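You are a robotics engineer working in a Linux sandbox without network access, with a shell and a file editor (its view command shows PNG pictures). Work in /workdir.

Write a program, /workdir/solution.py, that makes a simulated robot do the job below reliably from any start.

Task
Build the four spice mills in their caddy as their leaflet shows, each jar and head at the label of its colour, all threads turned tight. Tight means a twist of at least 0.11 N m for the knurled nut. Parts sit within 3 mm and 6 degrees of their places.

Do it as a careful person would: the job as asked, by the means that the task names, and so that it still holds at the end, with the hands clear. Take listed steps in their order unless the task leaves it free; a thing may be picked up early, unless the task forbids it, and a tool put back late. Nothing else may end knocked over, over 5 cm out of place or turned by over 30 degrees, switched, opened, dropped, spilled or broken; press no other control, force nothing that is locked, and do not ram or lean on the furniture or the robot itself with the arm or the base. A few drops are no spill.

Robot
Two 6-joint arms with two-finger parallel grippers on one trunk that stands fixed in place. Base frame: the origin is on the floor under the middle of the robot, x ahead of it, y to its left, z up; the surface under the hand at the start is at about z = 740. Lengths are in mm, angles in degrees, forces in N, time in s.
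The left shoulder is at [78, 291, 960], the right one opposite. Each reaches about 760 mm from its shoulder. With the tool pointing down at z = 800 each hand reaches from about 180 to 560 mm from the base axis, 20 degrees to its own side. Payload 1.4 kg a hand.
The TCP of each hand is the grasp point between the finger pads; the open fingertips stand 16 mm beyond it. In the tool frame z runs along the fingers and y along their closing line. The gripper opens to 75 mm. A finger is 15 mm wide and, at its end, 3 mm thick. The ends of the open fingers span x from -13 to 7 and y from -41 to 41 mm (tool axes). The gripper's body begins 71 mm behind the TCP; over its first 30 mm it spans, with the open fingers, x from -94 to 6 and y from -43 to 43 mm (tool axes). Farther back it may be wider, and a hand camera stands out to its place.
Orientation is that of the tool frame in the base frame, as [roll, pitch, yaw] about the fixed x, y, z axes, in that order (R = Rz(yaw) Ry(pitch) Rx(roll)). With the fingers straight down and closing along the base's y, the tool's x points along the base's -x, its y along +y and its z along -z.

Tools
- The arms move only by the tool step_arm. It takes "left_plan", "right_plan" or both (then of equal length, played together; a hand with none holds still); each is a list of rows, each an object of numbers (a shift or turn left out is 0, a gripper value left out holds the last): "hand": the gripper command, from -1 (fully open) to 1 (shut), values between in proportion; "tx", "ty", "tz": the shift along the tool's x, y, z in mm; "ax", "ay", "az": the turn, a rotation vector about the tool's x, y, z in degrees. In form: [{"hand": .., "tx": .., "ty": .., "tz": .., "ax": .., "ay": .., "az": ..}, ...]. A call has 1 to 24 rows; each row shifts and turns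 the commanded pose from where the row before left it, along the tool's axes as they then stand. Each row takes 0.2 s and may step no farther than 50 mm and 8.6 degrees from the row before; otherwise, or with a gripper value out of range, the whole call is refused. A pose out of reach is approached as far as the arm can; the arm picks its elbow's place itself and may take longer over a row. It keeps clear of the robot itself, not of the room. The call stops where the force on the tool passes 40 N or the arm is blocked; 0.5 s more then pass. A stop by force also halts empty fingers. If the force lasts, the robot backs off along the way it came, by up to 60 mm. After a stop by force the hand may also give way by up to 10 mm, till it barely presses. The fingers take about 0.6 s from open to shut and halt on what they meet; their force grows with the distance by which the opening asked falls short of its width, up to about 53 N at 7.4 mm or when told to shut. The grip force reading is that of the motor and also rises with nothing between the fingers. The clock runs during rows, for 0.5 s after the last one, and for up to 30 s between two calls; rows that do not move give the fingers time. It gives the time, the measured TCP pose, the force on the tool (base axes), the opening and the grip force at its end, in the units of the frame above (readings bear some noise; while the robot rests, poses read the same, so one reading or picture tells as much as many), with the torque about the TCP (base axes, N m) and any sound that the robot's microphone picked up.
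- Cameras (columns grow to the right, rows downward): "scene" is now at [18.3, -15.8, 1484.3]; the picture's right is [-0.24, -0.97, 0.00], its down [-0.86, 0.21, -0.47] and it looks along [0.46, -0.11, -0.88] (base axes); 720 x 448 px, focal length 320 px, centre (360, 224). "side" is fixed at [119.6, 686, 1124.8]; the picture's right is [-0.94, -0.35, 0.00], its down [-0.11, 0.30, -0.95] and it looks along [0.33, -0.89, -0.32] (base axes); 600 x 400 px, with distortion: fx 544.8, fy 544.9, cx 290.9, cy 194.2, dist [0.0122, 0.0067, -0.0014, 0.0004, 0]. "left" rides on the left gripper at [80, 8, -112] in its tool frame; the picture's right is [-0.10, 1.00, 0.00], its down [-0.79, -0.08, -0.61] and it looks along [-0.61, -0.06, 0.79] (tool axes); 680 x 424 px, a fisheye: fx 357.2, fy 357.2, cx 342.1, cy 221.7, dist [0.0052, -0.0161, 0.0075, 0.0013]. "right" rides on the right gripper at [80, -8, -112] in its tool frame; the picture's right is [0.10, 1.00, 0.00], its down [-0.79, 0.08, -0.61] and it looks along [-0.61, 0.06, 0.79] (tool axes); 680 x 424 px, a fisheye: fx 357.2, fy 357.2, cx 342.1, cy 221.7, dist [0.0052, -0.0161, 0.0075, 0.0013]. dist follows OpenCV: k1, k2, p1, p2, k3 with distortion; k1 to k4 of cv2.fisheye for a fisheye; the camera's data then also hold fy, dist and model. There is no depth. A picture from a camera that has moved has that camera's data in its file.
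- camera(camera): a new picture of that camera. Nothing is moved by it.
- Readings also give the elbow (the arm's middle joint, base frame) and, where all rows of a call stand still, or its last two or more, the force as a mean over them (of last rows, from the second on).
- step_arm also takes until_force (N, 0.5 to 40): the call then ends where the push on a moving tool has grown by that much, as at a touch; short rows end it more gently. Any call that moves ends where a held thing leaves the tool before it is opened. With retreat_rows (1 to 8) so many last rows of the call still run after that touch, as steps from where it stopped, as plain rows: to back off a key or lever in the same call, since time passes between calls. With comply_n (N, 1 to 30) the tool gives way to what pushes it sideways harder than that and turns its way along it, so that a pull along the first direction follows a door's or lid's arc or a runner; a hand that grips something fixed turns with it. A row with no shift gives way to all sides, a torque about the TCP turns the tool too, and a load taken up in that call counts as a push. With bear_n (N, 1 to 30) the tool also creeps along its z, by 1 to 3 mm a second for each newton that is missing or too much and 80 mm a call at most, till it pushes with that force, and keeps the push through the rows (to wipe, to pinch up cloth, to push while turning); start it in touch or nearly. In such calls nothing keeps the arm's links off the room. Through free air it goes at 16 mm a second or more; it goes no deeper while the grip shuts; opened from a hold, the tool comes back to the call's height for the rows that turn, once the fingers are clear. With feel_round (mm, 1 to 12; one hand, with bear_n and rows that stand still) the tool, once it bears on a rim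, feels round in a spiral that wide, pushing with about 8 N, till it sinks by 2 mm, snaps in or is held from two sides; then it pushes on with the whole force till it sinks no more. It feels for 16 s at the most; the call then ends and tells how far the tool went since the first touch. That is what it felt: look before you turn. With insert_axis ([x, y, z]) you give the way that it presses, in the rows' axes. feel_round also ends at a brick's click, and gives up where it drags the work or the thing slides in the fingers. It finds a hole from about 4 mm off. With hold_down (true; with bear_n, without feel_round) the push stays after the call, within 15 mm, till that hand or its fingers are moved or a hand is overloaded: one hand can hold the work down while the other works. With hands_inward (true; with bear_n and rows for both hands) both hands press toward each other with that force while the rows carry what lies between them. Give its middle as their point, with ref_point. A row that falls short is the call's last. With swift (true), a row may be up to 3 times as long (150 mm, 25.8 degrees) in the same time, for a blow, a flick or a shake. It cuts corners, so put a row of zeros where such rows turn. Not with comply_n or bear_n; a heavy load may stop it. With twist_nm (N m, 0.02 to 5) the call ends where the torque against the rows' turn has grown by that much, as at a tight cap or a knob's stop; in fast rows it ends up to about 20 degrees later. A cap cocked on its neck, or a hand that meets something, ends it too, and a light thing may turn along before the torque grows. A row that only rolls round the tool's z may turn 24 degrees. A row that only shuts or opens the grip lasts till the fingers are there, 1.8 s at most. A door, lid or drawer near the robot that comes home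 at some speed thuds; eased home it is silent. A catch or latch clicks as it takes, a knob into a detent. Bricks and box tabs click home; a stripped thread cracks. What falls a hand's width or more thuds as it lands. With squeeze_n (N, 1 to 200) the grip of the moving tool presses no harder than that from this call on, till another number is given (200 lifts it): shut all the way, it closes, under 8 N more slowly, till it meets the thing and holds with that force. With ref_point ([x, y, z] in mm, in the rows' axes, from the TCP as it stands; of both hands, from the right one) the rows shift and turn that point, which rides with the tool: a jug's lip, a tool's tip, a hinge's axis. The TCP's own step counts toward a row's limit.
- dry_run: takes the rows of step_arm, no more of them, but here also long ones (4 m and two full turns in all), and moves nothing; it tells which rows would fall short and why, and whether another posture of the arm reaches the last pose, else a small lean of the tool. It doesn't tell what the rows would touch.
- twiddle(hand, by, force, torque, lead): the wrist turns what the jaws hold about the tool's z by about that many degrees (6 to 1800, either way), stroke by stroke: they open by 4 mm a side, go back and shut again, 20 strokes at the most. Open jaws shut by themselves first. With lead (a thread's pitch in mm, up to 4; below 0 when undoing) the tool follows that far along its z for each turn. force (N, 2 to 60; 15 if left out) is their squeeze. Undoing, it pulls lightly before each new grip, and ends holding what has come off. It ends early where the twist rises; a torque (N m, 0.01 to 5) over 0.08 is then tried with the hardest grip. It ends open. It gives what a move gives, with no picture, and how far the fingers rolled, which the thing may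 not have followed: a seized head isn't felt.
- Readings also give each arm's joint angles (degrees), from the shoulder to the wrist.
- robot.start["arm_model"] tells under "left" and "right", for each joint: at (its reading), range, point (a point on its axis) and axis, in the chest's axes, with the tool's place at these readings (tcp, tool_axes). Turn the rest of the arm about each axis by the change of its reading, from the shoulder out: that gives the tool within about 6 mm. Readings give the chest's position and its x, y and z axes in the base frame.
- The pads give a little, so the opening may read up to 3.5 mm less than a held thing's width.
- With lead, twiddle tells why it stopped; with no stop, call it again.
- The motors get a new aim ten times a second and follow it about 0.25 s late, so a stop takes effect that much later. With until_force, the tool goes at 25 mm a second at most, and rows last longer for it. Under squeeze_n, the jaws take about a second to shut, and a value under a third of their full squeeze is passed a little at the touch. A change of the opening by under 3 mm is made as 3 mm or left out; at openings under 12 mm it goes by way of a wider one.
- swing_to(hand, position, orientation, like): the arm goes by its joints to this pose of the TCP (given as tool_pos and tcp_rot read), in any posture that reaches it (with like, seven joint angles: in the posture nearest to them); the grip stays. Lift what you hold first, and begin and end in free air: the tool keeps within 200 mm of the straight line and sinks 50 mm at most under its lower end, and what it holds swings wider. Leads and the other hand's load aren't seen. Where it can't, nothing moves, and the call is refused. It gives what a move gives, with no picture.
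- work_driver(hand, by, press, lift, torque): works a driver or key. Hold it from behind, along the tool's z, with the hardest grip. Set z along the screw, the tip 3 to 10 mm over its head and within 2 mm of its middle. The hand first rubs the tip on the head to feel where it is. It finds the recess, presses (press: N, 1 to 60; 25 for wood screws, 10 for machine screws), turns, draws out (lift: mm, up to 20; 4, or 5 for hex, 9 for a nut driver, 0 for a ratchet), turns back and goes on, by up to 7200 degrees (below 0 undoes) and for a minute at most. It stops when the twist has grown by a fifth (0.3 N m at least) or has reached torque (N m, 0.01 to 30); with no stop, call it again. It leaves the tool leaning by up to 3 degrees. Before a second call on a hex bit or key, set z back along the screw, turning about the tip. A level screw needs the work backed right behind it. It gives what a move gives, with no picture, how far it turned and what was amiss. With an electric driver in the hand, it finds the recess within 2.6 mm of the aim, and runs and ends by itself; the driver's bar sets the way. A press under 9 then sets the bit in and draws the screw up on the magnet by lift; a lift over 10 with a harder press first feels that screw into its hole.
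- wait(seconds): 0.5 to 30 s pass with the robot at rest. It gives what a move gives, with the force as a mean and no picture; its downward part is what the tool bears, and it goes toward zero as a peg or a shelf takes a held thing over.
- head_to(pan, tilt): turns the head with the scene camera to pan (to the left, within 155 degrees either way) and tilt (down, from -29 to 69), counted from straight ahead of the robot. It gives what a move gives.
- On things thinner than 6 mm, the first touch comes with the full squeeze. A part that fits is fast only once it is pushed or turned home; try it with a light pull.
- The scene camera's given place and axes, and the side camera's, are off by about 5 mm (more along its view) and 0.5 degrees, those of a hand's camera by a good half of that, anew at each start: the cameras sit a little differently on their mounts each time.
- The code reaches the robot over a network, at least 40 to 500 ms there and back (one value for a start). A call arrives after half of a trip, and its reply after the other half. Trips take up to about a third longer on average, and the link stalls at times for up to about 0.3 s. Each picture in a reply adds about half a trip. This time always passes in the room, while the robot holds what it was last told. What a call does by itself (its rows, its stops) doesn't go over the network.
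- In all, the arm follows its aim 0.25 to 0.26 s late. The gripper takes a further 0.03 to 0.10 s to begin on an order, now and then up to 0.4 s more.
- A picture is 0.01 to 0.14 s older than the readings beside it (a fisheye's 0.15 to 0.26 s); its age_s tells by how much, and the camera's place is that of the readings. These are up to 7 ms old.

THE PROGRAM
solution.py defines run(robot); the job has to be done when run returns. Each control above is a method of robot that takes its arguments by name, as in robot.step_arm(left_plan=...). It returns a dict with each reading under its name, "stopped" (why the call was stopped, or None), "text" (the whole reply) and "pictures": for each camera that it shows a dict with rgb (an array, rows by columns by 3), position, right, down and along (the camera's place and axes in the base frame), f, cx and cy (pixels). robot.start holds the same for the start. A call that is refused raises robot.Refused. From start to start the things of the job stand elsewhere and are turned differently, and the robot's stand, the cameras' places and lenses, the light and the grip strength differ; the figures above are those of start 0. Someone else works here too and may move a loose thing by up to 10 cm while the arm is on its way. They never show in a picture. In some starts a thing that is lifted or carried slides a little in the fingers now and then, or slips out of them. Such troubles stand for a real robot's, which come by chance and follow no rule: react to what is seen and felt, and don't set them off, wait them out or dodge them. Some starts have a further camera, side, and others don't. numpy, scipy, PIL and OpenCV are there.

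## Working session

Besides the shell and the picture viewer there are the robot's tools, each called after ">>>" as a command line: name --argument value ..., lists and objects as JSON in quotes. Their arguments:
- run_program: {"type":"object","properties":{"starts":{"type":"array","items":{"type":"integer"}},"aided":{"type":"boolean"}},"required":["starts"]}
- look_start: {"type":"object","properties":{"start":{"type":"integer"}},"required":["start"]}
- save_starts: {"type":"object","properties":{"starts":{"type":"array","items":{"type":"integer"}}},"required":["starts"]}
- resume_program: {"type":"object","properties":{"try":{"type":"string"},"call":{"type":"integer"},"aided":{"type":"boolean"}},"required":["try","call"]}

Start 0 reads:
time: 0.0
left_tool_pos: [301.0, 150.7, 984.0]
left_tcp_rot: [179.8, 1.4, 179.3]
left_ft_force: [0.4, -0.3, 0.2]
left_moment: [-0.01, -0.01, 0.01]
left_grip_width: 75.0
left_grasp_force: 0.1
left_joint angles: [28.1, 9.9, 0.0, 92.7, 76.3, 90.8, 27.4]
left_elbow: [117.1, 269.0, 1220.0]
right_tool_pos: [299.8, -145.2, 1007.7]
right_tcp_rot: [178.7, 0.5, -179.3]
right_ft_force: [0.1, 0.2, 0.4]
right_moment: [0.0, -0.03, 0.01]
right_grip_width: 75.0
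right_grasp_force: 0.1
right_joint angles: [28.2, 10.6, 0.0, 86.6, 81.7, 89.0, 27.6]
right_elbow: [121.2, -267.2, 1219.1]
chest position: [0.1, 0.2, 960.0]
chest axes: [[1.0, 0.0004, 0.0], [-0.0004, 1.0, 0.0], [0.0, 0.0, 1.0]]
head pan, tilt: [-13.9, 61.9]
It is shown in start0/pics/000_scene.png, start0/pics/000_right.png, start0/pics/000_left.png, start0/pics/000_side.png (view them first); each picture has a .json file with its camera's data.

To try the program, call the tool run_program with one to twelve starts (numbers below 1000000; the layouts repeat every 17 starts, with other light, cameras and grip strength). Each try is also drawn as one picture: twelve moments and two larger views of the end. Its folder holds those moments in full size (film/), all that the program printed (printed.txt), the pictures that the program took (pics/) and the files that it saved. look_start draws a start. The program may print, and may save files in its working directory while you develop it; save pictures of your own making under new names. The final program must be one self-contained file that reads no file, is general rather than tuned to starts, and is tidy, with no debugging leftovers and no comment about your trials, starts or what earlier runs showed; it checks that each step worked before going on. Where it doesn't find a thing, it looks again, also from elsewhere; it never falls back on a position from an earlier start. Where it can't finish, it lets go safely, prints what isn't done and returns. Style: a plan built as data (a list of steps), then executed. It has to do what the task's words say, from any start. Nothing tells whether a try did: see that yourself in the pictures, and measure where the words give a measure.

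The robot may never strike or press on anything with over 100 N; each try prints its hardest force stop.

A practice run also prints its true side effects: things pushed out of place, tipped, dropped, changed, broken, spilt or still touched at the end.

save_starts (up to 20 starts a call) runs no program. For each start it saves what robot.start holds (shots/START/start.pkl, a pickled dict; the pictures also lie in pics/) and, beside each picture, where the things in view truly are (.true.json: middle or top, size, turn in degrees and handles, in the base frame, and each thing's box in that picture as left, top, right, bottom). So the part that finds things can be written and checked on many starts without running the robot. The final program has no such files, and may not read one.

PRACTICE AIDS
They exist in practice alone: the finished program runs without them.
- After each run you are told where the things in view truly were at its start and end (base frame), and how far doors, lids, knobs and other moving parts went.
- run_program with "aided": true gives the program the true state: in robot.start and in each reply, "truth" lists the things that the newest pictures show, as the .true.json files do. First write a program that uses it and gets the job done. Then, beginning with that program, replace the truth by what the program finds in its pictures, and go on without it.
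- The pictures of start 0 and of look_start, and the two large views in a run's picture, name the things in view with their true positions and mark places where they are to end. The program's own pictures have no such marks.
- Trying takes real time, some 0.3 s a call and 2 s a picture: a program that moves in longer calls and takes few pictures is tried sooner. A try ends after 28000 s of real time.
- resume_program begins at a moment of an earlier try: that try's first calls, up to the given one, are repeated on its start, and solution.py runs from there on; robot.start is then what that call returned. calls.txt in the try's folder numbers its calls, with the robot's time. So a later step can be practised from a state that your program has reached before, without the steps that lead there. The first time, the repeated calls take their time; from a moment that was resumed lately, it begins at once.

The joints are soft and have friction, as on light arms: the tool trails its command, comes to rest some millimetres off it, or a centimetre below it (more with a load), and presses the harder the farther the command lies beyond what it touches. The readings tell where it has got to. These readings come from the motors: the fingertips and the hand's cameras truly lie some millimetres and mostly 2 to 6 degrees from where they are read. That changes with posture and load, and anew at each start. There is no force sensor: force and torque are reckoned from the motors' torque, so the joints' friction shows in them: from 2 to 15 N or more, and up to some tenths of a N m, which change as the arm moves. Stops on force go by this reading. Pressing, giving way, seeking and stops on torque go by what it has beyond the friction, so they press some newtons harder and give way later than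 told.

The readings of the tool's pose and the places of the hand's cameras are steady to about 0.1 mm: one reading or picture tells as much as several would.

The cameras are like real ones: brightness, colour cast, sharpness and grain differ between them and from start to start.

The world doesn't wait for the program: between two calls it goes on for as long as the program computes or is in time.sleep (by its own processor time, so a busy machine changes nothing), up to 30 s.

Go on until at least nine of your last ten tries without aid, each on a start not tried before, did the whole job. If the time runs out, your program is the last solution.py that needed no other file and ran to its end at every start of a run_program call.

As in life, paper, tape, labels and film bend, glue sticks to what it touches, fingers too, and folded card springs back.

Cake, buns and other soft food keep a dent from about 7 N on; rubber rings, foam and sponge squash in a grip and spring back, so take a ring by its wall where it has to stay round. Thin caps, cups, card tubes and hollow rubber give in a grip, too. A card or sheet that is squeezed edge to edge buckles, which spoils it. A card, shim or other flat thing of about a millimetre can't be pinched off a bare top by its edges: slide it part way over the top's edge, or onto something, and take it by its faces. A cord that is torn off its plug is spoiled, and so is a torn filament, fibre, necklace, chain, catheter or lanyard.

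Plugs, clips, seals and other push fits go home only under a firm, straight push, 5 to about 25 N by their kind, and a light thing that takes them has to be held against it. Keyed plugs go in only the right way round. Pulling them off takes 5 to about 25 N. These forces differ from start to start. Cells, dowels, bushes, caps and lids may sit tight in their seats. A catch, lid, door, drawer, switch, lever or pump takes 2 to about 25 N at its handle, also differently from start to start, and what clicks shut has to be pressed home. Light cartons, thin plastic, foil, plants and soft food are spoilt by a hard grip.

```bash
cd /workdir; ls -laR . | head -50; cat start0/pics/*.json; nproc; free -g; python3 -V; pip list 2>/dev/null
```

```text
.:
total 16
drwxr-xr-x  4 agent agent 4096 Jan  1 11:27 .
drwxr-xr-x 22 root  root  4096 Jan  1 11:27 ..
drwxr-xr-x  2 agent agent 4096 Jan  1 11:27 pics
drwxr-xr-x  3 agent agent 4096 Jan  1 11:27 start0

./pics:
total 8
drwxr-xr-x 2 agent agent 4096 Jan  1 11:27 .
drwxr-xr-x 4 agent agent 4096 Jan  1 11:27 ..

./start0:
total 12
drwxr-xr-x 3 agent agent 4096 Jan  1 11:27 .
drwxr-xr-x 4 agent agent 4096 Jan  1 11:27 ..
drwxr-xr-x 2 agent agent 4096 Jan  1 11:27 pics

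./start0/pics:
total 1628
drwxr-xr-x 2 agent agent   4096 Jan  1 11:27 .
drwxr-xr-x 3 agent agent   4096 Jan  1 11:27 ..
-rw-r--r-- 1 agent agent    271 Jan  1  1970 000_left.json
-rw-r--r-- 1 agent agent 409314 Jan  1  1970 000_left.png
-rw-r--r-- 1 agent agent    272 Jan  1  1970 000_right.json
-rw-r--r-- 1 agent agent 405210 Jan  1  1970 000_right.png
-rw-r--r-- 1 agent agent    193 Jan  1  1970 000_scene.json
-rw-r--r-- 1 agent agent 461814 Jan  1  1970 000_scene.png
-rw-r--r-- 1 agent agent    272 Jan  1  1970 000_side.json
-rw-r--r-- 1 agent agent 362413 Jan  1  1970 000_side.png
{"position": [217.7, 158.8, 1093.5], "right": [0.1094, 0.994, 0.0049], "down": [0.7715, -0.088, 0.6302], "along": [0.6268, -0.0651, -0.7765], "f": 357.2, "cx": 342.1, "cy": 221.7, "fy": 357.2, "dist": [0.0052, -0.0161, 0.0075, 0.0013], "model": "fisheye", "age_s": 0.157}{"position": [220.2, -154.6, 1118.2], "right": [-0.1099, 0.9937, 0.022], "down": [0.7813, 0.0726, 0.6199], "along": [0.6144, 0.0853, -0.7843], "f": 357.2, "cx": 342.1, "cy": 221.7, "fy": 357.2, "dist": [0.0052, -0.0161, 0.0075, 0.0013], "model": "fisheye", "age_s": 0.192}{"position": [18.3, -15.8, 1484.3], "right": [-0.239, -0.971, 0.0], "down": [-0.8562, 0.2108, -0.4717], "along": [0.4581, -0.1128, -0.8817], "f": 319.6, "cx": 360.0, "cy": 224.0, "age_s": 0.03}{"position": [119.6, 686.0, 1124.8], "right": [-0.936, -0.3519, 0.0], "down": [-0.1137, 0.3023, -0.9464], "along": [0.333, -0.8859, -0.323], "f": 544.8, "cx": 290.9, "cy": 194.2, "fy": 544.9, "dist": [0.0122, 0.0067, -0.0014, 0.0004, 0], "model": "radial", "age_s": 0.028}2
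               total        used        free      shared  buff/cache   available
Mem:               3           0           3           0           0           3
Swap:              0           0           0
Python 3.13.15
```

View /workdir/start0/pics/000_scene.png

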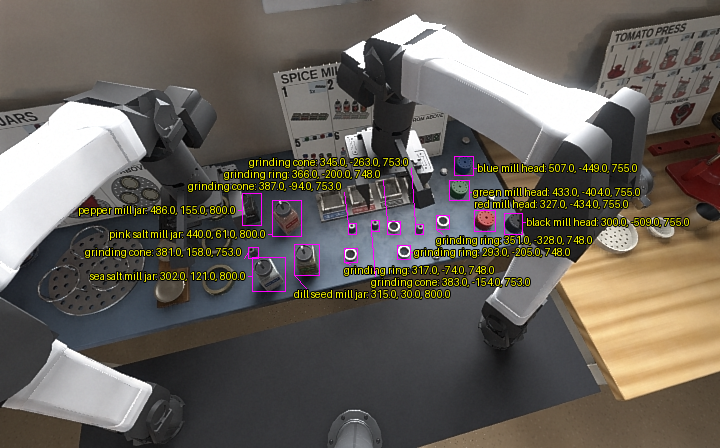

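View /workdir/start0/pics/000_right.png

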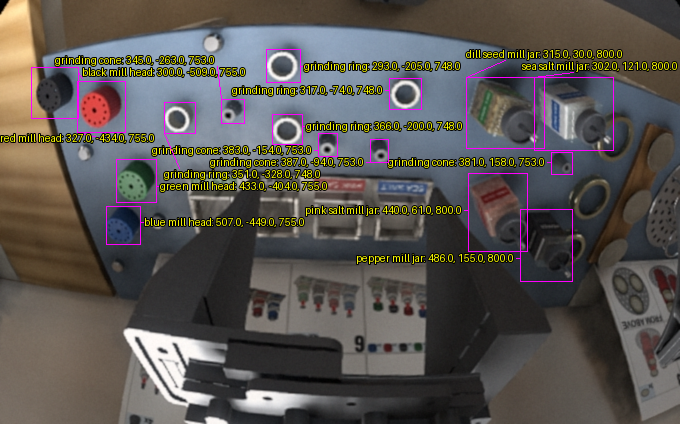

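View /workdir/start0/pics/000_left.png

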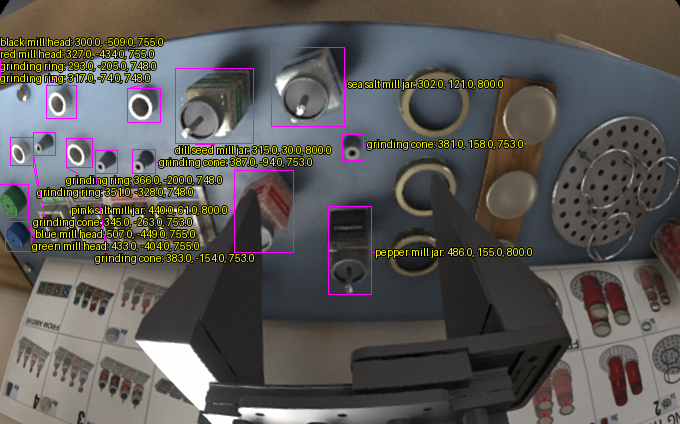

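View /workdir/start0/pics/000_side.png

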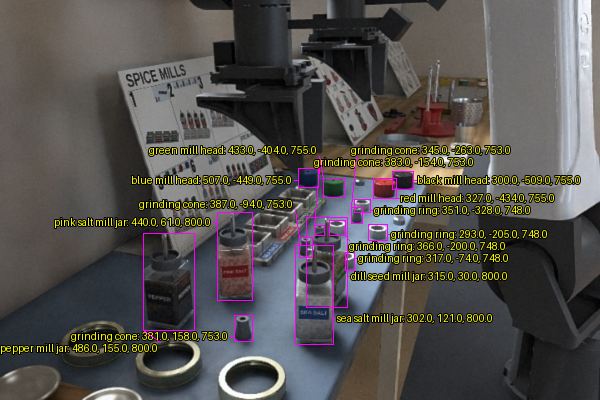

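>>> save_starts --starts '[0,1,2,3,4,5,6,7,8,9,10,11,12,13,14,15,16]'

```text
shots/0: start.pkl, pics/000_scene.true.json, pics/000_right.true.json, pics/000_left.true.json, pics/000_side.true.json
shots/1: start.pkl, pics/000_scene.true.json, pics/000_right.true.json, pics/000_left.true.json, pics/000_side.true.json
shots/2: start.pkl, pics/000_scene.true.json, pics/000_right.true.json, pics/000_left.true.json, pics/000_side.true.json
shots/3: start.pkl, pics/000_scene.true.json, pics/000_right.true.json, pics/000_left.true.json, pics/000_side.true.json
shots/4: start.pkl, pics/000_scene.true.json, pics/000_right.true.json, pics/000_left.true.json, pics/000_side.true.json
shots/5: start.pkl, pics/000_scene.true.json, pics/000_right.true.json, pics/000_left.true.json, pics/000_side.true.json
shots/6: start.pkl, pics/000_scene.true.json, pics/000_right.true.json, pics/000_left.true.json, pics/000_side.true.json
shots/7: start.pkl, pics/000_scene.true.json, pics/000_right.true.json, pics/000_left.true.json, pics/000_side.true.json
shots/8: start.pkl, pics/000_scene.true.json, pics/000_right.true.json, pics/000_left.true.json, pics/000_side.true.json
shots/9: start.pkl, pics/000_scene.true.json, pics/000_right.true.json, pics/000_left.true.json, pics/000_side.true.json
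shots/10: start.pkl, pics/000_scene.true.json, pics/000_right.true.json, pics/000_left.true.json, pics/000_side.true.json
shots/11: start.pkl, pics/000_scene.true.json, pics/000_right.true.json, pics/000_left.true.json, pics/000_side.true.json
shots/12: start.pkl, pics/000_scene.true.json, pics/000_right.true.json, pics/000_left.true.json, pics/000_side.true.json
shots/13: start.pkl, pics/000_scene.true.json, pics/000_right.true.json, pics/000_left.true.json, pics/000_side.true.json
shots/14: start.pkl, pics/000_scene.true.json, pics/000_right.true.json, pics/000_left.true.json, pics/000_side.true.json
shots/15: start.pkl, pics/000_scene.true.json, pics/000_right.true.json, pics/000_left.true.json, pics/000_side.true.json
shots/16: start.pkl, pics/000_scene.true.json, pics/000_right.true.json, pics/000_left.true.json, pics/000_side.true.json
```

>>> look_start --start 1

```text
time: 0.0
left_tool_pos: [306.0, 134.0, 958.9]
left_tcp_rot: [-179.8, 0.6, 179.1]
left_ft_force: [-0.3, 0.0, 0.1]
left_moment: [0.0, 0.0, 0.0]
left_grip_width: 74.9
left_grasp_force: 0.1
left_joint angles: [30.0, 13.2, 0.0, 94.5, 71.7, 90.1, 29.0]
left_elbow: [130.0, 259.9, 1216.8]
right_tool_pos: [311.3, -124.6, 982.0]
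right_tcp_rot: [-180.0, 0.8, -179.2]
right_ft_force: [0.4, -0.7, -0.1]
right_moment: [0.0, -0.02, 0.03]
right_grip_width: 74.9
right_grasp_force: 0.0
right_joint angles: [31.0, 15.0, 0.0, 87.0, 77.3, 90.4, 30.2]
right_elbow: [136.0, -253.9, 1215.0]
chest position: [0.0, -0.1, 959.9]
chest axes: [[1.0, 0.0004, 0.0], [-0.0004, 1.0, 0.0], [0.0, 0.0, 1.0]]
head pan, tilt: [-12.9, 60.4]
pictures: runs/002_start1/pics/000_scene.png, runs/002_start1/pics/000_right.png, runs/002_start1/pics/000_left.png, runs/002_start1/pics/000_side.png
```

```bash
cd /workdir; mkdir -p v; cat > mont.py <<'E'
import sys, cv2, numpy as np
def mont(files, out, cols=2, scale=1.0):
    ims=[cv2.imread(f) if isinstance(f,str) else f for f in files]
    ims=[cv2.resize(i,None,fx=scale,fy=scale,interpolation=cv2.INTER_CUBIC) for i in ims]
    h=max(i.shape[0] for i in ims); w=max(i.shape[1] for i in ims)
    rows=(len(ims)+cols-1)//cols
    M=np.zeros((rows*h,cols*w,3),np.uint8)
    for k,i in enumerate(ims):
        M[k//cols*h:k//cols*h+i.shape[0],k%cols*w:k%cols*w+i.shape[1]]=i
    cv2.imwrite(out,M)
if __name__=='__main__':
    mont(sys.argv[4:],sys.argv[1],int(sys.argv[2]),float(sys.argv[3]))
E
python3 mont.py v/a.png 2 1 shots/{1,2,3,4,5,6}/pics/000_scene.png; python3 mont.py v/b.png 1 2.5 shots/0/pics/000_side.png
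```

```text
(no output)
```

View /workdir/v/a.png

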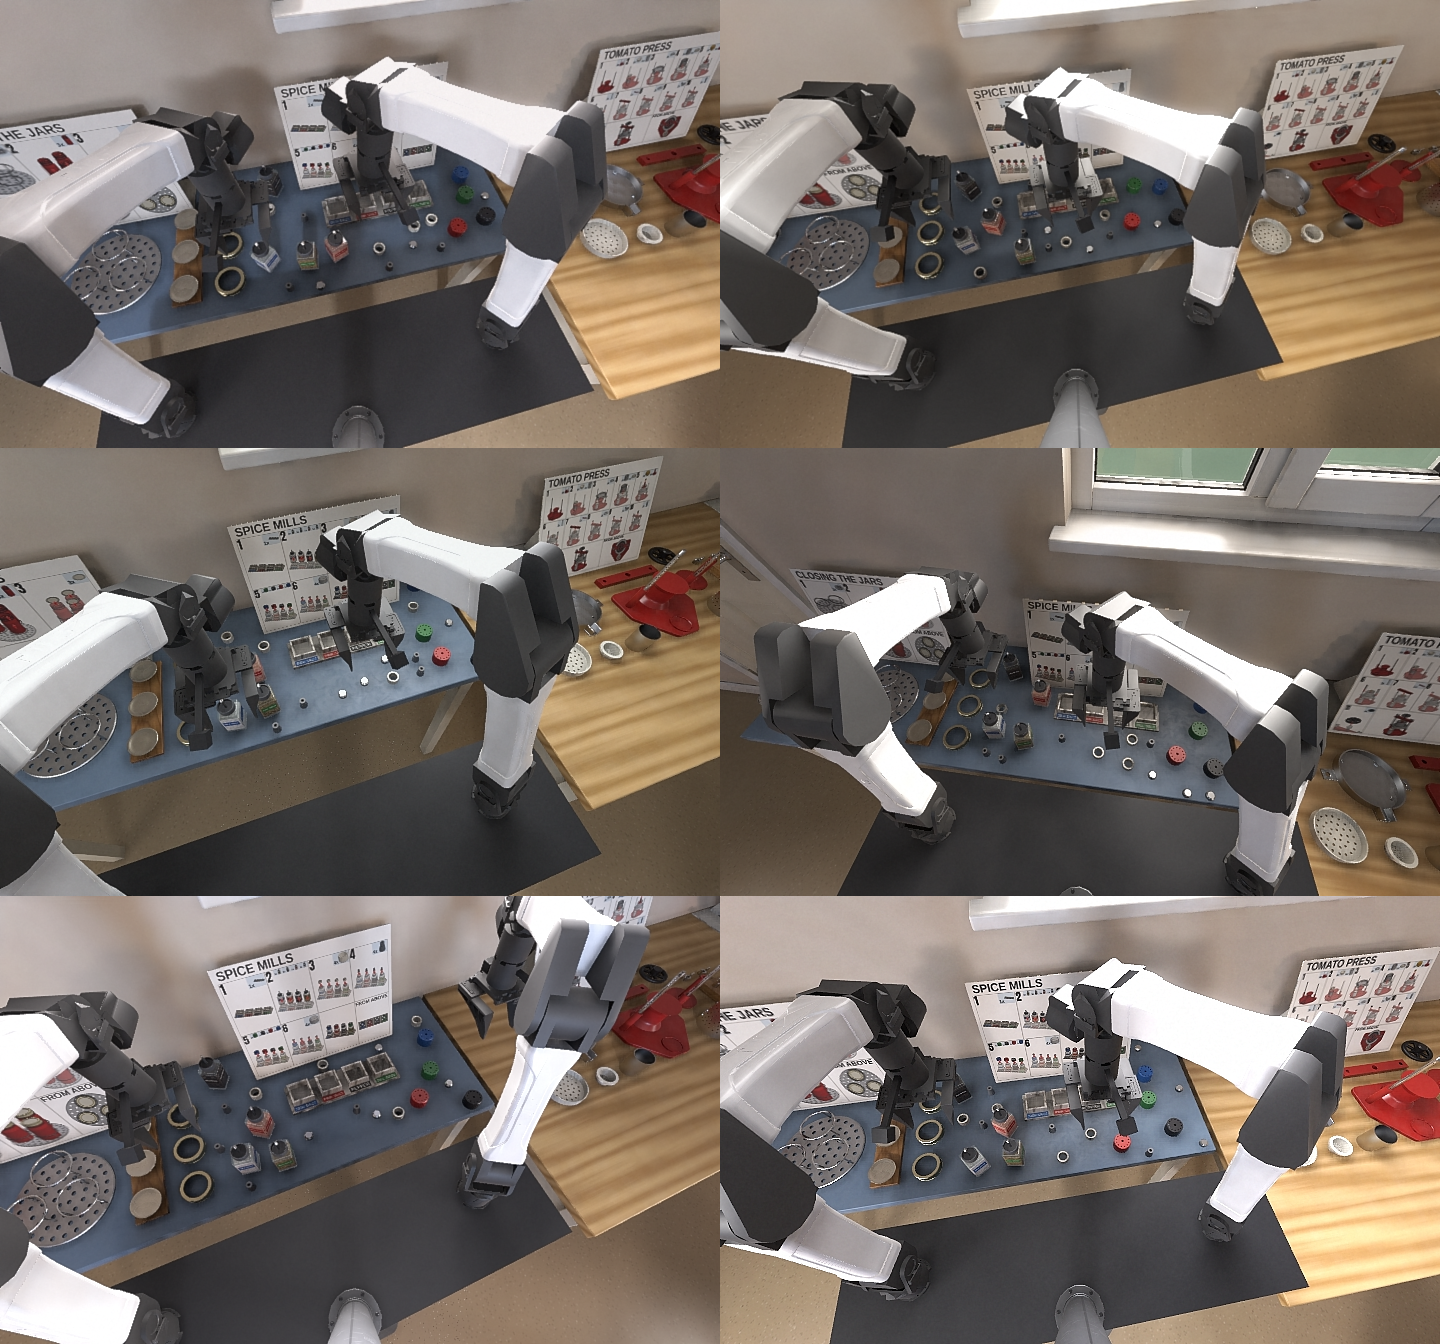

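View /workdir/v/b.png

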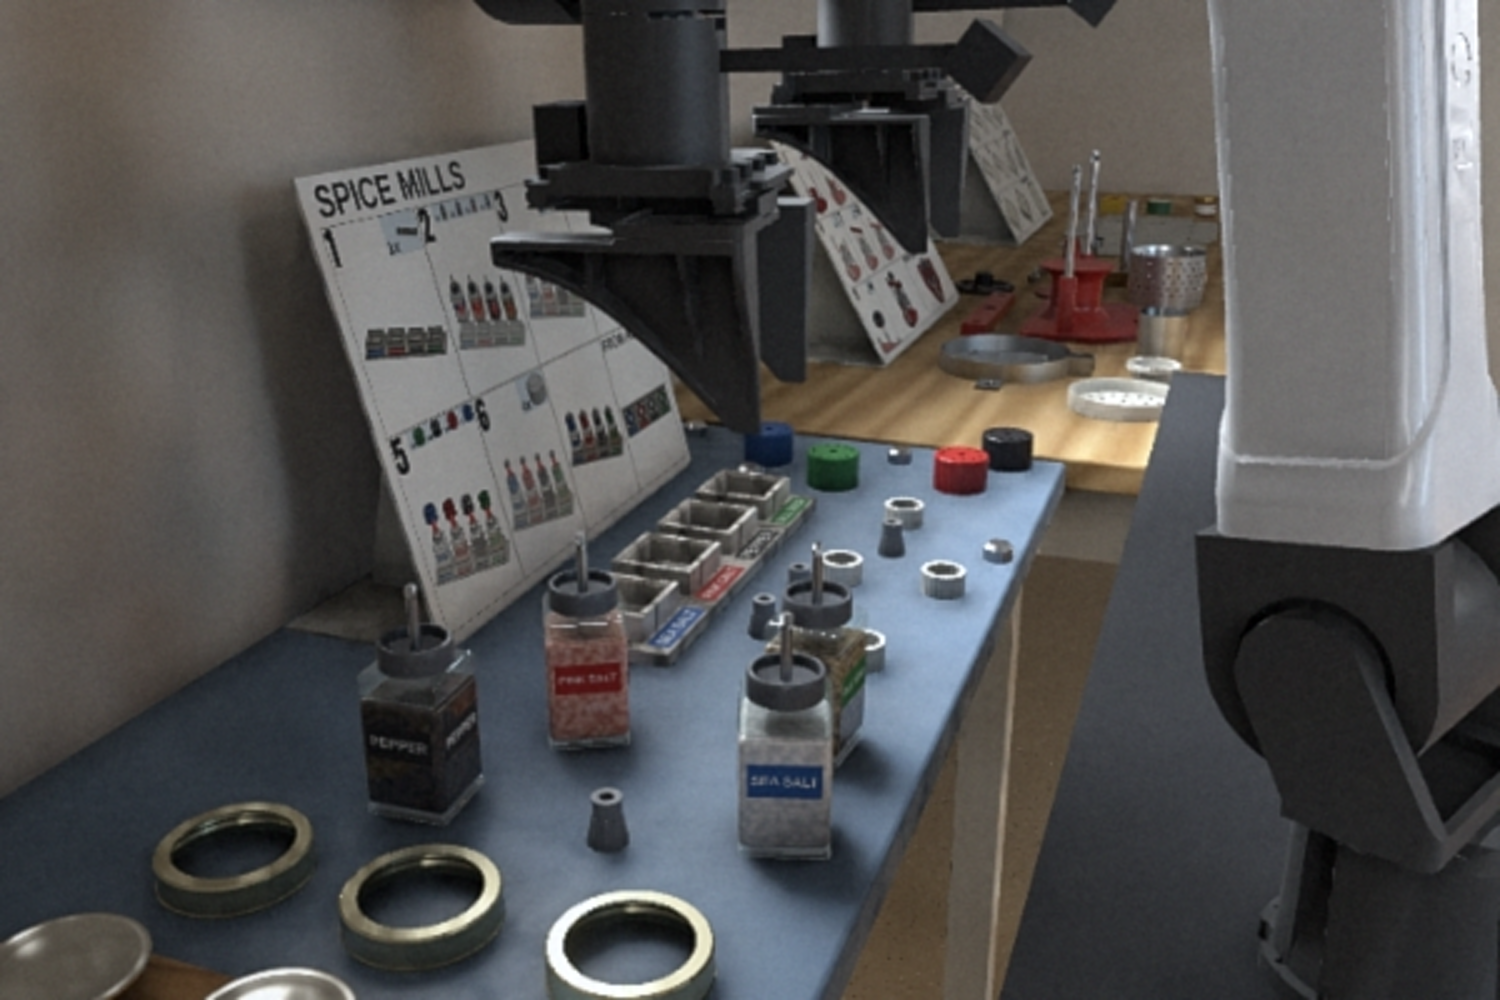

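```bash
cd /workdir; cat > tab.py <<'E'
import json,glob,pickle,numpy as np
names=set()
for s in range(17):
    T={}
    for f in glob.glob(f'shots/{s}/pics/*.true.json'):
        for t in json.load(open(f))['things']:
            T[(t['name'],tuple(t['centre']))]=t
            names.add((t['name'],tuple(sorted(t))))
    d=pickle.load(open(f'shots/{s}/start.pkl','rb'))
    print(s,len(T),list(d['pictures']),d['left_tool_pos'],d['right_tool_pos'],d['head pan, tilt'], d['pictures']['scene']['f'],d['pictures']['left']['f'],d['pictures']['right']['f'], d['pictures']['left']['rgb'].shape, d['pictures']['scene']['rgb'].shape)
    print('   ',' '.join(f"{k[0].replace(' mill','').replace('grinding ','')}({k[1][0]:.0f},{k[1][1]:.0f},{t['foot_top_z'][0]:.0f})" for k,t in sorted(T.items())))
for n in sorted(names): print(n)
E
python3 tab.py
```

```text
0 16 ['scene', 'right', 'left', 'side'] [301.0, 150.7, 984.0] [299.8, -145.2, 1007.7] [-13.9, 61.9] 319.6 357.2 357.2 (424, 680, 3) (448, 720, 3)
    black head(300,-509,740) blue head(507,-449,740) dill seed jar(315,30,740) green head(433,-404,740) cone(345,-263,740) cone(381,158,740) cone(383,-154,740) cone(387,-94,740) ring(293,-205,740) ring(317,-74,740) ring(351,-328,740) ring(366,-200,740) pepper jar(486,155,740) pink salt jar(440,61,740) red head(327,-434,740) sea salt jar(302,121,740)
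1 16 ['scene', 'right', 'left', 'side'] [306.0, 134.0, 958.9] [311.3, -124.6, 982.0] [-12.9, 60.4] 302.1 357.2 357.2 (424, 680, 3) (448, 720, 3)
    black head(354,-459,740) blue head(507,-446,740) dill seed jar(338,41,740) green head(434,-430,740) cone(274,-157,740) cone(280,99,740) cone(295,-306,740) cone(469,35,740) ring(329,-144,740) ring(373,-256,740) ring(380,-309,740) ring(518,128,740) pepper jar(590,111,740) pink salt jar(348,-35,740) red head(339,-367,740) sea salt jar(361,144,740)
2 16 ['scene', 'right', 'left', 'side'] [328.5, 227.1, 991.2] [271.8, -45.6, 991.6] [-11.7, 63.6] 270.9 357.2 357.2 (424, 680, 3) (448, 720, 3)
    black head(333,-391,740) blue head(450,-376,740) dill seed jar(303,73,740) green head(470,-295,740) cone(314,9,740) cone(317,-176,740) cone(374,73,740) cone(538,33,740) ring(278,204,740) ring(320,-44,740) ring(385,-177,740) ring(497,143,740) pepper jar(551,221,740) pink salt jar(411,152,740) red head(345,-249,740) sea salt jar(369,230,740)
3 16 ['scene', 'right', 'left', 'side'] [316.0, 100.5, 959.9] [355.5, -169.3, 959.2] [-18.7, 57.6] 327.2 357.2 357.2 (424, 680, 3) (448, 720, 3)
    black head(393,-509,740) blue head(715,-457,740) dill seed jar(434,60,740) green head(521,-400,740) cone(372,54,740) cone(408,-339,740) cone(415,-21,740) cone(453,-345,740) ring(413,-262,740) ring(620,40,740) ring(626,-413,740) ring(687,133,740) pepper jar(579,164,740) pink salt jar(537,77,740) red head(432,-410,740) sea salt jar(422,143,740)
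4 16 ['scene', 'right', 'left', 'side'] [345.8, 289.5, 958.0] [269.2, -7.4, 984.8] [7.8, 54.3] 271.7 357.2 357.2 (424, 680, 3) (448, 720, 3)
    black head(285,-323,740) blue head(478,-317,740) dill seed jar(297,195,740) green head(390,-293,740) cone(236,245,740) cone(248,294,740) cone(317,93,740) cone(335,-158,740) ring(268,-96,740) ring(288,-14,740) ring(338,-105,740) ring(385,291,740) pepper jar(519,289,740) pink salt jar(436,175,740) red head(307,-225,740) sea salt jar(316,284,740)
5 16 ['scene', 'right', 'left', 'side'] [349.7, 187.1, 959.1] [338.3, -511.3, 959.4] [-22.9, 63.6] 313.4 357.2 357.2 (424, 680, 3) (448, 720, 3)
    black head(281,-476,740) blue head(518,-461,740) dill seed jar(313,33,740) green head(408,-415,740) cone(282,128,740) cone(376,-180,740) cone(404,175,740) cone(508,136,740) ring(323,-277,740) ring(524,53,740) ring(542,-146,740) ring(590,-470,740) pepper jar(604,136,740) pink salt jar(416,61,740) red head(339,-346,740) sea salt jar(338,116,740)
6 16 ['scene', 'right', 'left', 'side'] [325.3, 232.1, 979.2] [259.6, -86.9, 1000.1] [-9.7, 62.0] 289.9 357.2 357.2 (424, 680, 3) (448, 720, 3)
    black head(331,-334,740) blue head(525,-304,740) dill seed jar(317,110,740) green head(431,-287,740) cone(271,-247,740) cone(386,4,740) cone(430,195,740) cone(542,171,740) ring(296,-14,740) ring(351,-100,740) ring(456,251,740) ring(475,154,740) pepper jar(544,257,740) pink salt jar(408,130,740) red head(308,-178,740) sea salt jar(311,209,740)
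7 16 ['scene', 'right', 'left', 'side'] [315.0, 124.0, 958.2] [305.7, -132.8, 959.3] [-14.4, 61.8] 354.2 357.2 357.2 (424, 680, 3) (448, 720, 3)
    black head(321,-437,740) blue head(613,-415,740) dill seed jar(369,104,740) green head(436,-352,740) cone(290,-176,740) cone(306,-236,740) cone(530,168,740) cone(541,-134,740) ring(338,-305,740) ring(377,-160,740) ring(380,-253,740) ring(459,102,740) pepper jar(635,143,740) pink salt jar(528,102,740) red head(276,-356,740) sea salt jar(295,196,740)
8 16 ['scene', 'right', 'left', 'side'] [329.0, 224.5, 980.8] [321.1, -85.9, 960.1] [-18.3, 65.2] 327.1 357.2 357.2 (424, 680, 3) (448, 720, 3)
    black head(256,-358,740) blue head(480,-359,740) dill seed jar(294,38,740) green head(348,-282,740) cone(293,-31,740) cone(327,-343,740) cone(431,180,740) cone(488,38,740) ring(248,211,740) ring(249,-150,740) ring(320,-172,740) ring(321,217,740) pepper jar(503,203,740) pink salt jar(446,123,740) red head(285,-292,740) sea salt jar(302,111,740)
9 16 ['scene', 'right', 'left', 'side'] [270.7, 43.8, 960.0] [363.6, -249.6, 958.4] [-34.2, 58.1] 340.5 357.2 357.2 (424, 680, 3) (448, 720, 3)
    black head(346,-513,740) blue head(562,-541,740) dill seed jar(303,20,740) green head(419,-455,740) cone(287,-223,740) cone(298,-177,740) cone(390,-149,740) cone(618,35,740) ring(305,-288,740) ring(365,-60,740) ring(367,-257,740) ring(380,-196,740) pepper jar(539,73,740) pink salt jar(475,-20,740) red head(372,-340,740) sea salt jar(399,97,740)
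10 16 ['scene', 'right', 'left', 'side'] [304.1, 147.7, 1005.5] [300.2, -145.5, 1020.6] [-13.2, 55.7] 299.6 357.2 357.2 (424, 680, 3) (448, 720, 3)
    black head(417,-486,740) blue head(603,-496,740) dill seed jar(408,25,740) green head(539,-389,740) cone(412,-315,740) cone(473,-193,740) cone(473,-130,740) cone(626,86,740) ring(377,-416,740) ring(469,-332,740) ring(608,-425,740) ring(624,153,740) pepper jar(710,101,740) pink salt jar(510,37,740) red head(458,-411,740) sea salt jar(445,123,740)
11 16 ['scene', 'right', 'left', 'side'] [354.2, 184.5, 958.8] [281.0, -424.0, 954.4] [-7.7, 60.2] 353.1 357.2 357.2 (424, 680, 3) (448, 720, 3)
    black head(419,-383,740) blue head(526,-367,740) dill seed jar(369,66,740) green head(523,-290,740) cone(316,-32,740) cone(362,184,740) cone(432,-100,740) cone(593,-108,740) ring(314,-275,740) ring(364,-27,740) ring(369,-128,740) ring(507,172,740) pepper jar(517,249,740) pink salt jar(439,170,740) red head(421,-297,740) sea salt jar(417,250,740)
12 16 ['scene', 'right', 'left', 'side'] [267.4, 68.7, 996.1] [242.5, -479.7, 955.8] [-20.2, 59.7] 277.2 357.2 357.2 (424, 680, 3) (448, 720, 3)
    black head(335,-528,740) blue head(541,-514,740) dill seed jar(441,5,740) green head(452,-455,740) cone(337,-26,740) cone(442,90,740) cone(528,-459,740) cone(544,33,740) ring(323,-271,740) ring(371,-163,740) ring(377,-95,740) ring(424,-532,740) pepper jar(599,63,740) pink salt jar(514,-23,740) red head(313,-439,740) sea salt jar(305,87,740)
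13 16 ['scene', 'right', 'left', 'side'] [342.8, 200.0, 958.5] [280.8, -429.1, 976.2] [-21.1, 64.8] 294.2 357.2 357.2 (424, 680, 3) (448, 720, 3)
    black head(323,-357,740) blue head(564,-415,740) dill seed jar(365,102,740) green head(413,-344,740) cone(352,11,740) cone(355,-95,740) cone(453,199,740) cone(540,-83,740) ring(294,62,740) ring(338,-181,740) ring(442,-412,740) ring(632,240,740) pepper jar(484,147,740) pink salt jar(445,77,740) red head(317,-276,740) sea salt jar(327,194,740)
14 16 ['scene', 'right', 'left', 'side'] [327.0, 221.9, 957.6] [283.5, -437.4, 1002.3] [-9.2, 62.2] 321.9 357.2 357.2 (424, 680, 3) (448, 720, 3)
    black head(362,-393,740) blue head(516,-405,740) dill seed jar(351,150,740) green head(435,-289,740) cone(280,125,740) cone(433,228,740) cone(523,-313,740) cone(541,-243,740) ring(295,19,740) ring(319,-38,740) ring(340,-138,740) ring(505,207,740) pepper jar(632,222,740) pink salt jar(440,166,740) red head(348,-222,740) sea salt jar(320,226,740)
15 16 ['scene', 'right', 'left', 'side'] [343.2, 199.8, 958.3] [270.9, -446.9, 955.8] [-25.0, 59.8] 334.6 357.2 357.2 (424, 680, 3) (448, 720, 3)
    black head(423,-413,740) blue head(734,-407,740) dill seed jar(411,72,740) green head(582,-401,740) cone(390,7,740) cone(518,148,740) cone(560,222,740) cone(607,61,740) ring(388,-157,740) ring(478,-222,740) ring(478,-117,740) ring(612,-328,740) pepper jar(605,121,740) pink salt jar(508,85,740) red head(431,-306,740) sea salt jar(397,169,740)
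16 16 ['scene', 'right', 'left', 'side'] [349.2, 189.0, 959.0] [315.3, -109.4, 959.2] [-14.9, 60.0] 310.6 357.2 357.2 (424, 680, 3) (448, 720, 3)
    black head(361,-428,740) blue head(577,-423,740) dill seed jar(418,117,740) green head(477,-340,740) cone(337,-179,740) cone(340,-257,740) cone(357,149,740) cone(387,-155,740) ring(357,42,740) ring(376,-100,740) ring(425,-270,740) ring(441,-113,740) pepper jar(488,214,740) pink salt jar(509,140,740) red head(381,-346,740) sea salt jar(400,209,740)
('black mill head', ('box', 'centre', 'foot_top_z', 'name', 'size', 'tilt', 'yaw'))
('black mill head', ('centre', 'foot_top_z', 'name', 'size', 'tilt', 'yaw'))
('blue mill head', ('box', 'centre', 'foot_top_z', 'name', 'size', 'tilt', 'yaw'))
('blue mill head', ('centre', 'foot_top_z', 'name', 'size', 'tilt', 'yaw'))
('dill seed mill jar', ('box', 'centre', 'foot_top_z', 'name', 'size', 'tilt', 'yaw'))
('green mill head', ('box', 'centre', 'foot_top_z', 'name', 'size', 'tilt', 'yaw'))
('green mill head', ('centre', 'foot_top_z', 'name', 'size', 'tilt', 'yaw'))
('grinding cone', ('box', 'centre', 'foot_top_z', 'name', 'size', 'tilt', 'yaw'))
('grinding cone', ('centre', 'foot_top_z', 'name', 'size', 'tilt', 'yaw'))
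('grinding ring', ('box', 'centre', 'foot_top_z', 'name', 'size', 'tilt', 'yaw'))
('grinding ring', ('centre', 'foot_top_z', 'name', 'size', 'tilt', 'yaw'))
('pepper mill jar', ('box', 'centre', 'foot_top_z', 'name', 'size', 'tilt', 'yaw'))
('pepper mill jar', ('centre', 'foot_top_z', 'name', 'size', 'tilt', 'yaw'))
('pink salt mill jar', ('box', 'centre', 'foot_top_z', 'name', 'size', 'tilt', 'yaw'))
('red mill head', ('box', 'centre', 'foot_top_z', 'name', 'size', 'tilt', 'yaw'))
('sea salt mill jar', ('box', 'centre', 'foot_top_z', 'name', 'size', 'tilt', 'yaw'))
```

```bash
cd /workdir; mkdir -p dev; cat > dev/base0.py <<'E'
import pickle, time, os
import numpy as np
import cv2
from scipy.spatial.transform import Rotation as Rot

def pose_of(r, h):
    return np.array(r[h + '_tool_pos'], float), Rot.from_euler('xyz', r[h + '_tcp_rot'], degrees=True).as_matrix()

def rpy(r, p, y):
    return Rot.from_euler('xyz', [r, p, y], degrees=True).as_matrix()

def down(yaw=0, pitch=0):
    return Rot.from_euler('z', yaw, degrees=True).as_matrix() @ Rot.from_euler('y', -pitch, degrees=True).as_matrix() @ rpy(180, 0, 180)

LOG = []
def log(tag, r):
    LOG.append((tag, r))
    return r
def dump(name='log.pkl'):
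    pickle.dump(LOG, open(name, 'wb'))

def rows_between(p0, R0, p1, R1, step=30, turn=6, hand=None):
    rv = Rot.from_matrix(R0.T @ R1).as_rotvec()
    n = int(max(1, np.ceil(np.linalg.norm(p1 - p0) / step), np.ceil(np.degrees(np.linalg.norm(rv)) / turn)))
    rows = []
    for i in range(n):
        R = R0 @ Rot.from_rotvec(rv * i / n).as_matrix()
        t = R.T @ (p1 - p0) / n
        a = np.degrees(rv) / n
        row = dict(tx=t[0], ty=t[1], tz=t[2], ax=a[0], ay=a[1], az=a[2])
        if hand is not None: row['hand'] = hand
        rows.append({k: float(v) for k, v in row.items()})
    return rows

class Arm:
    def __init__(s, robot, h):
        s.robot, s.h = robot, h
        s.p, s.R = pose_of(robot.start, h)
        s.last = robot.start
    def go(s, p, R=None, step=30, turn=6, hand=None, **kw):
        p = np.array(p, float)
        R = s.R if R is None else R
        rows = rows_between(s.p, s.R, p, R, step, turn, hand)
        while rows:
            r = s.robot.step_arm(**{s.h + '_plan': rows[:24]}, **kw)
            rows = rows[24:]
        s.p, s.R = p, R
        s.last = r
        q, Q = pose_of(r, s.h)
        print(s.h, 'cmd', p.round(1), 'err', (q - p).round(1), np.degrees(Rot.from_matrix(Q @ R.T).as_rotvec()).round(2), 'F', r[s.h + '_ft_force'], r['stopped'], list(r['pictures']), r['time'])
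        log('go', {k: v for k, v in r.items() if k != 'pictures'} | {'cmd': (s.h, p, R)})
        return r
    def shot(s, tag=''):
        r = s.robot.camera(camera=s.h)
        log('shot' + tag, r)
        return r
E
cat > dev/e1.py <<'E'
def run(robot):
    print(os.getcwd(), os.listdir('.'), [m for m in dir(robot) if not m.startswith('_')])
    L, R = Arm(robot, 'left'), Arm(robot, 'right')
    log('start', robot.start)
    r = L.go([250, 330, 1000], down())
    print(r['text'])
    r = R.go([250, -480, 1000], down())
    r = robot.head_to(pan=-15, tilt=55); print(r['text'], list(r['pictures'])); log('head', r)
    r = robot.camera(camera='scene'); print(r['text'], list(r)); log('scene', r)
    for p, pit in (([450, -120, 960], 30), ([450, -200, 960], 30), ([450, -280, 960], 30), ([450, -120, 880], 25), ([450, -200, 880], 25), ([450, -280, 880], 25)):
        R.go(p, down(0, pit)); R.shot()
    for p in ([380, -200, 880], [317, -74, 800], [387, -94, 800], [300, -280, 800], [327, -434, 810], [433, -404, 810], [440, -200, 820]):
        R.go([R.p[0], R.p[1], 880], down())
        R.go([p[0], p[1], 880], down())
        R.go(p, down()); R.shot()
    R.go([300, -300, 950], down())
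    L.go([302, 121, 950], down()); L.shot()
    L.go([302, 121, 890], down()); L.shot()
    L.go([302, 121, 950], down())
    dump()
E
cat dev/base0.py dev/e1.py > solution.py
```

```text
(no output)
```

>>> run_program --starts '[0]' --aided true

```text
start 0: the program ran to its end; ended at 52 s after 50 calls; force stops 0; side effects: none; picture: runs/003_start0/film.png
truly, at the start (base frame, mm): sea salt mill jar middle [302.0, 121.0, 800.0], turned 19.0 degrees; grinding ring middle [317.0, -74.0, 748.0], turned 53.0 degrees; grinding cone middle [381.0, 158.0, 753.0], turned 89.0 degrees; blue mill head middle [507.0, -449.0, 755.0], turned 173.0 degrees; pink salt mill jar middle [440.0, 61.0, 800.0], turned 29.0 degrees; grinding ring middle [293.0, -205.0, 748.0], turned 17.0 degrees; grinding cone middle [387.0, -94.0, 753.0], turned -2.0 degrees; red mill head middle [327.0, -434.0, 755.0], turned -162.0 degrees; pepper mill jar middle [486.0, 155.0, 800.0], turned 94.0 degrees; grinding ring middle [366.0, -200.0, 748.0], turned -107.0 degrees; grinding cone middle [383.0, -154.0, 753.0], turned -85.0 degrees; black mill head middle [300.0, -509.0, 755.0], turned -161.0 degrees; dill seed mill jar middle [315.0, 30.0, 800.0], turned -5.0 degrees; grinding ring middle [351.0, -328.0, 748.0], turned 72.0 degrees; grinding cone middle [345.0, -263.0, 753.0], turned -92.0 degrees; green mill head middle [433.0, -404.0, 755.0], turned -177.0 degrees
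truly, at the end (base frame, mm): sea salt mill jar middle [302.0, 121.0, 800.0], turned 19.0 degrees; grinding ring middle [317.0, -74.0, 748.0], turned 53.0 degrees; grinding cone middle [381.0, 158.0, 753.0], turned 89.0 degrees; blue mill head middle [507.0, -449.0, 755.0], turned 173.0 degrees; pink salt mill jar middle [440.0, 61.0, 800.0], turned 29.0 degrees; grinding ring middle [293.0, -205.0, 748.0], turned 17.0 degrees; grinding cone middle [387.0, -94.0, 753.0], turned -2.0 degrees; red mill head middle [327.0, -434.0, 755.0], turned -162.0 degrees; pepper mill jar middle [486.0, 155.0, 800.0], turned 94.0 degrees; grinding ring middle [366.0, -200.0, 748.0], turned -107.0 degrees; grinding cone middle [383.0, -154.0, 753.0], turned -85.0 degrees; black mill head middle [300.0, -509.0, 755.0], turned -161.0 degrees; dill seed mill jar middle [315.0, 30.0, 800.0], turned -5.0 degrees; grinding ring middle [351.0, -328.0, 748.0], turned 72.0 degrees; grinding cone middle [345.0, -263.0, 753.0], turned -92.0 degrees; green mill head middle [433.0, -404.0, 755.0], turned -177.0 degrees
[ 8.1 -0.4  2.8] [-0.61 -3.5  -0.22] F [-3.4, -0.4, -0.3] None [] 18.7
right cmd [ 380. -200.  880.] err [-3.4 -4.8 -5.3] [-1.22  2.59  1.03] F [3.1, 0.1, 1.0] None [] 20.1
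right cmd [ 380. -200.  880.] err [-2.5 -3.4 -6.7] [-1.21  2.2   0.32] F [2.9, 0.4, -0.6] None [] 20.9
right cmd [ 380. -200.  880.] err [-2.5 -3.4 -6.7] [-1.21  2.2   0.32] F [4.0, 1.0, 0.5] None [] 21.8
right cmd [317. -74. 880.] err [-5.2 -7.9 -4.6] [-1.52  1.68  1.32] F [0.2, 0.3, -0.5] None [] 23.4
right cmd [317. -74. 800.] err [-0.8 -2.4  9.7] [-0.5  0.4  0.4] F [-0.6, 0.2, 0.1] None [] 24.5
right cmd [317. -74. 880.] err [  3.7   0.5 -13.4] [ 0.1 -0.4  0.4] F [-0.2, 0.5, -1.7] None [] 25.9
right cmd [387. -94. 880.] err [3.8 2.9 2.9] [ 0.88 -2.21 -1.18] F [-2.4, -1.9, 0.8] None [] 27.0
right cmd [387. -94. 800.] err [-2.6 -0.2 11.6] [-0.5  0.3 -0.6] F [-0.2, 0.5, 1.5] None [] 28.2
right cmd [387. -94. 880.] err [  2.9   1.8 -15.4] [-0.2 -0.2 -0.6] F [0.2, -0.5, -1.4] None [] 29.5
right cmd [ 300. -280.  880.] err [-4.1  0.7 -1.5] [-0.97  2.31 -1.68] F [2.4, 0.4, -0.1] None [] 31.5
right cmd [ 300. -280.  800.] err [-6.4 -0.3  6.7] [-0.89  1.2  -0.49] F [-0.3, 0.8, 1.0] None [] 32.7
right cmd [ 300. -280.  880.] err [ 2.4 -0.2 -9.2] [-0.7 -0.8 -0.4] F [0.2, 0.2, -1.1] None [] 34.0
right cmd [ 327. -434.  880.] err [ 2.3 -1.9  1.9] [-1.72 -1.48 -1.52] F [-1.7, 1.1, -0.5] None [] 35.8
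right cmd [ 327. -434.  810.] err [-2.8 -0.8  9.5] [-0.69  0.9  -0.69] F [0.3, 0.8, 1.1] None [] 37.0
right cmd [ 327. -434.  880.] err [  2.8  -3.2 -10.6] [-1.    0.01 -0.6 ] F [-0.1, 0.1, -2.0] None [] 38.4
right cmd [ 433. -404.  880.] err [ 5.  -6.6  3.4] [-1.48 -2.61  0.67] F [-3.3, 1.5, -0.4] None [] 39.8
right cmd [ 433. -404.  810.] err [-3.6 -4.1 11.1] [-0.6  0.4  0.1] F [-0.6, -0.5, 1.5] None [] 40.9
right cmd [ 433. -404.  880.] err [  1.   -5.2 -17.4] [-0.6  0.6  0.1] F [-0.1, -0.2, 0.2] None [] 42.3
right cmd [ 440. -200.  880.] err [ 3.1 -4.5  0. ] [ 0.11 -1.4   1.2 ] F [-3.2, 0.4, -1.0] None [] 44.3
right cmd [ 440. -200.  820.] err [-2.8 -3.4  9.8] [-0.3  0.8  0.4] F [0.4, 0.0, 0.9] None [] 45.2
right cmd [ 300. -300.  950.] err [ 9.8 -0.4 -2.8] [-0.41 -1.5  -1.01] F [2.4, 0.5, 0.8] None [] 47.6
left cmd [302. 121. 950.] err [-6.2 10.   2.1] [ 0.91  0.59 -1.4 ] F [-1.6, 1.8, -1.2] None [] 49.8
left cmd [302. 121. 890.] err [-2.   5.9 10.1] [ 0.8  0.5 -0.6] F [-0.3, 1.1, 0.7] None [] 50.9
left cmd [302. 121. 950.] err [  7.7   0.3 -11.5] [ 0.3 -0.5 -0.5] F [0.6, 0.6, -0.2] None [] 52.0
```

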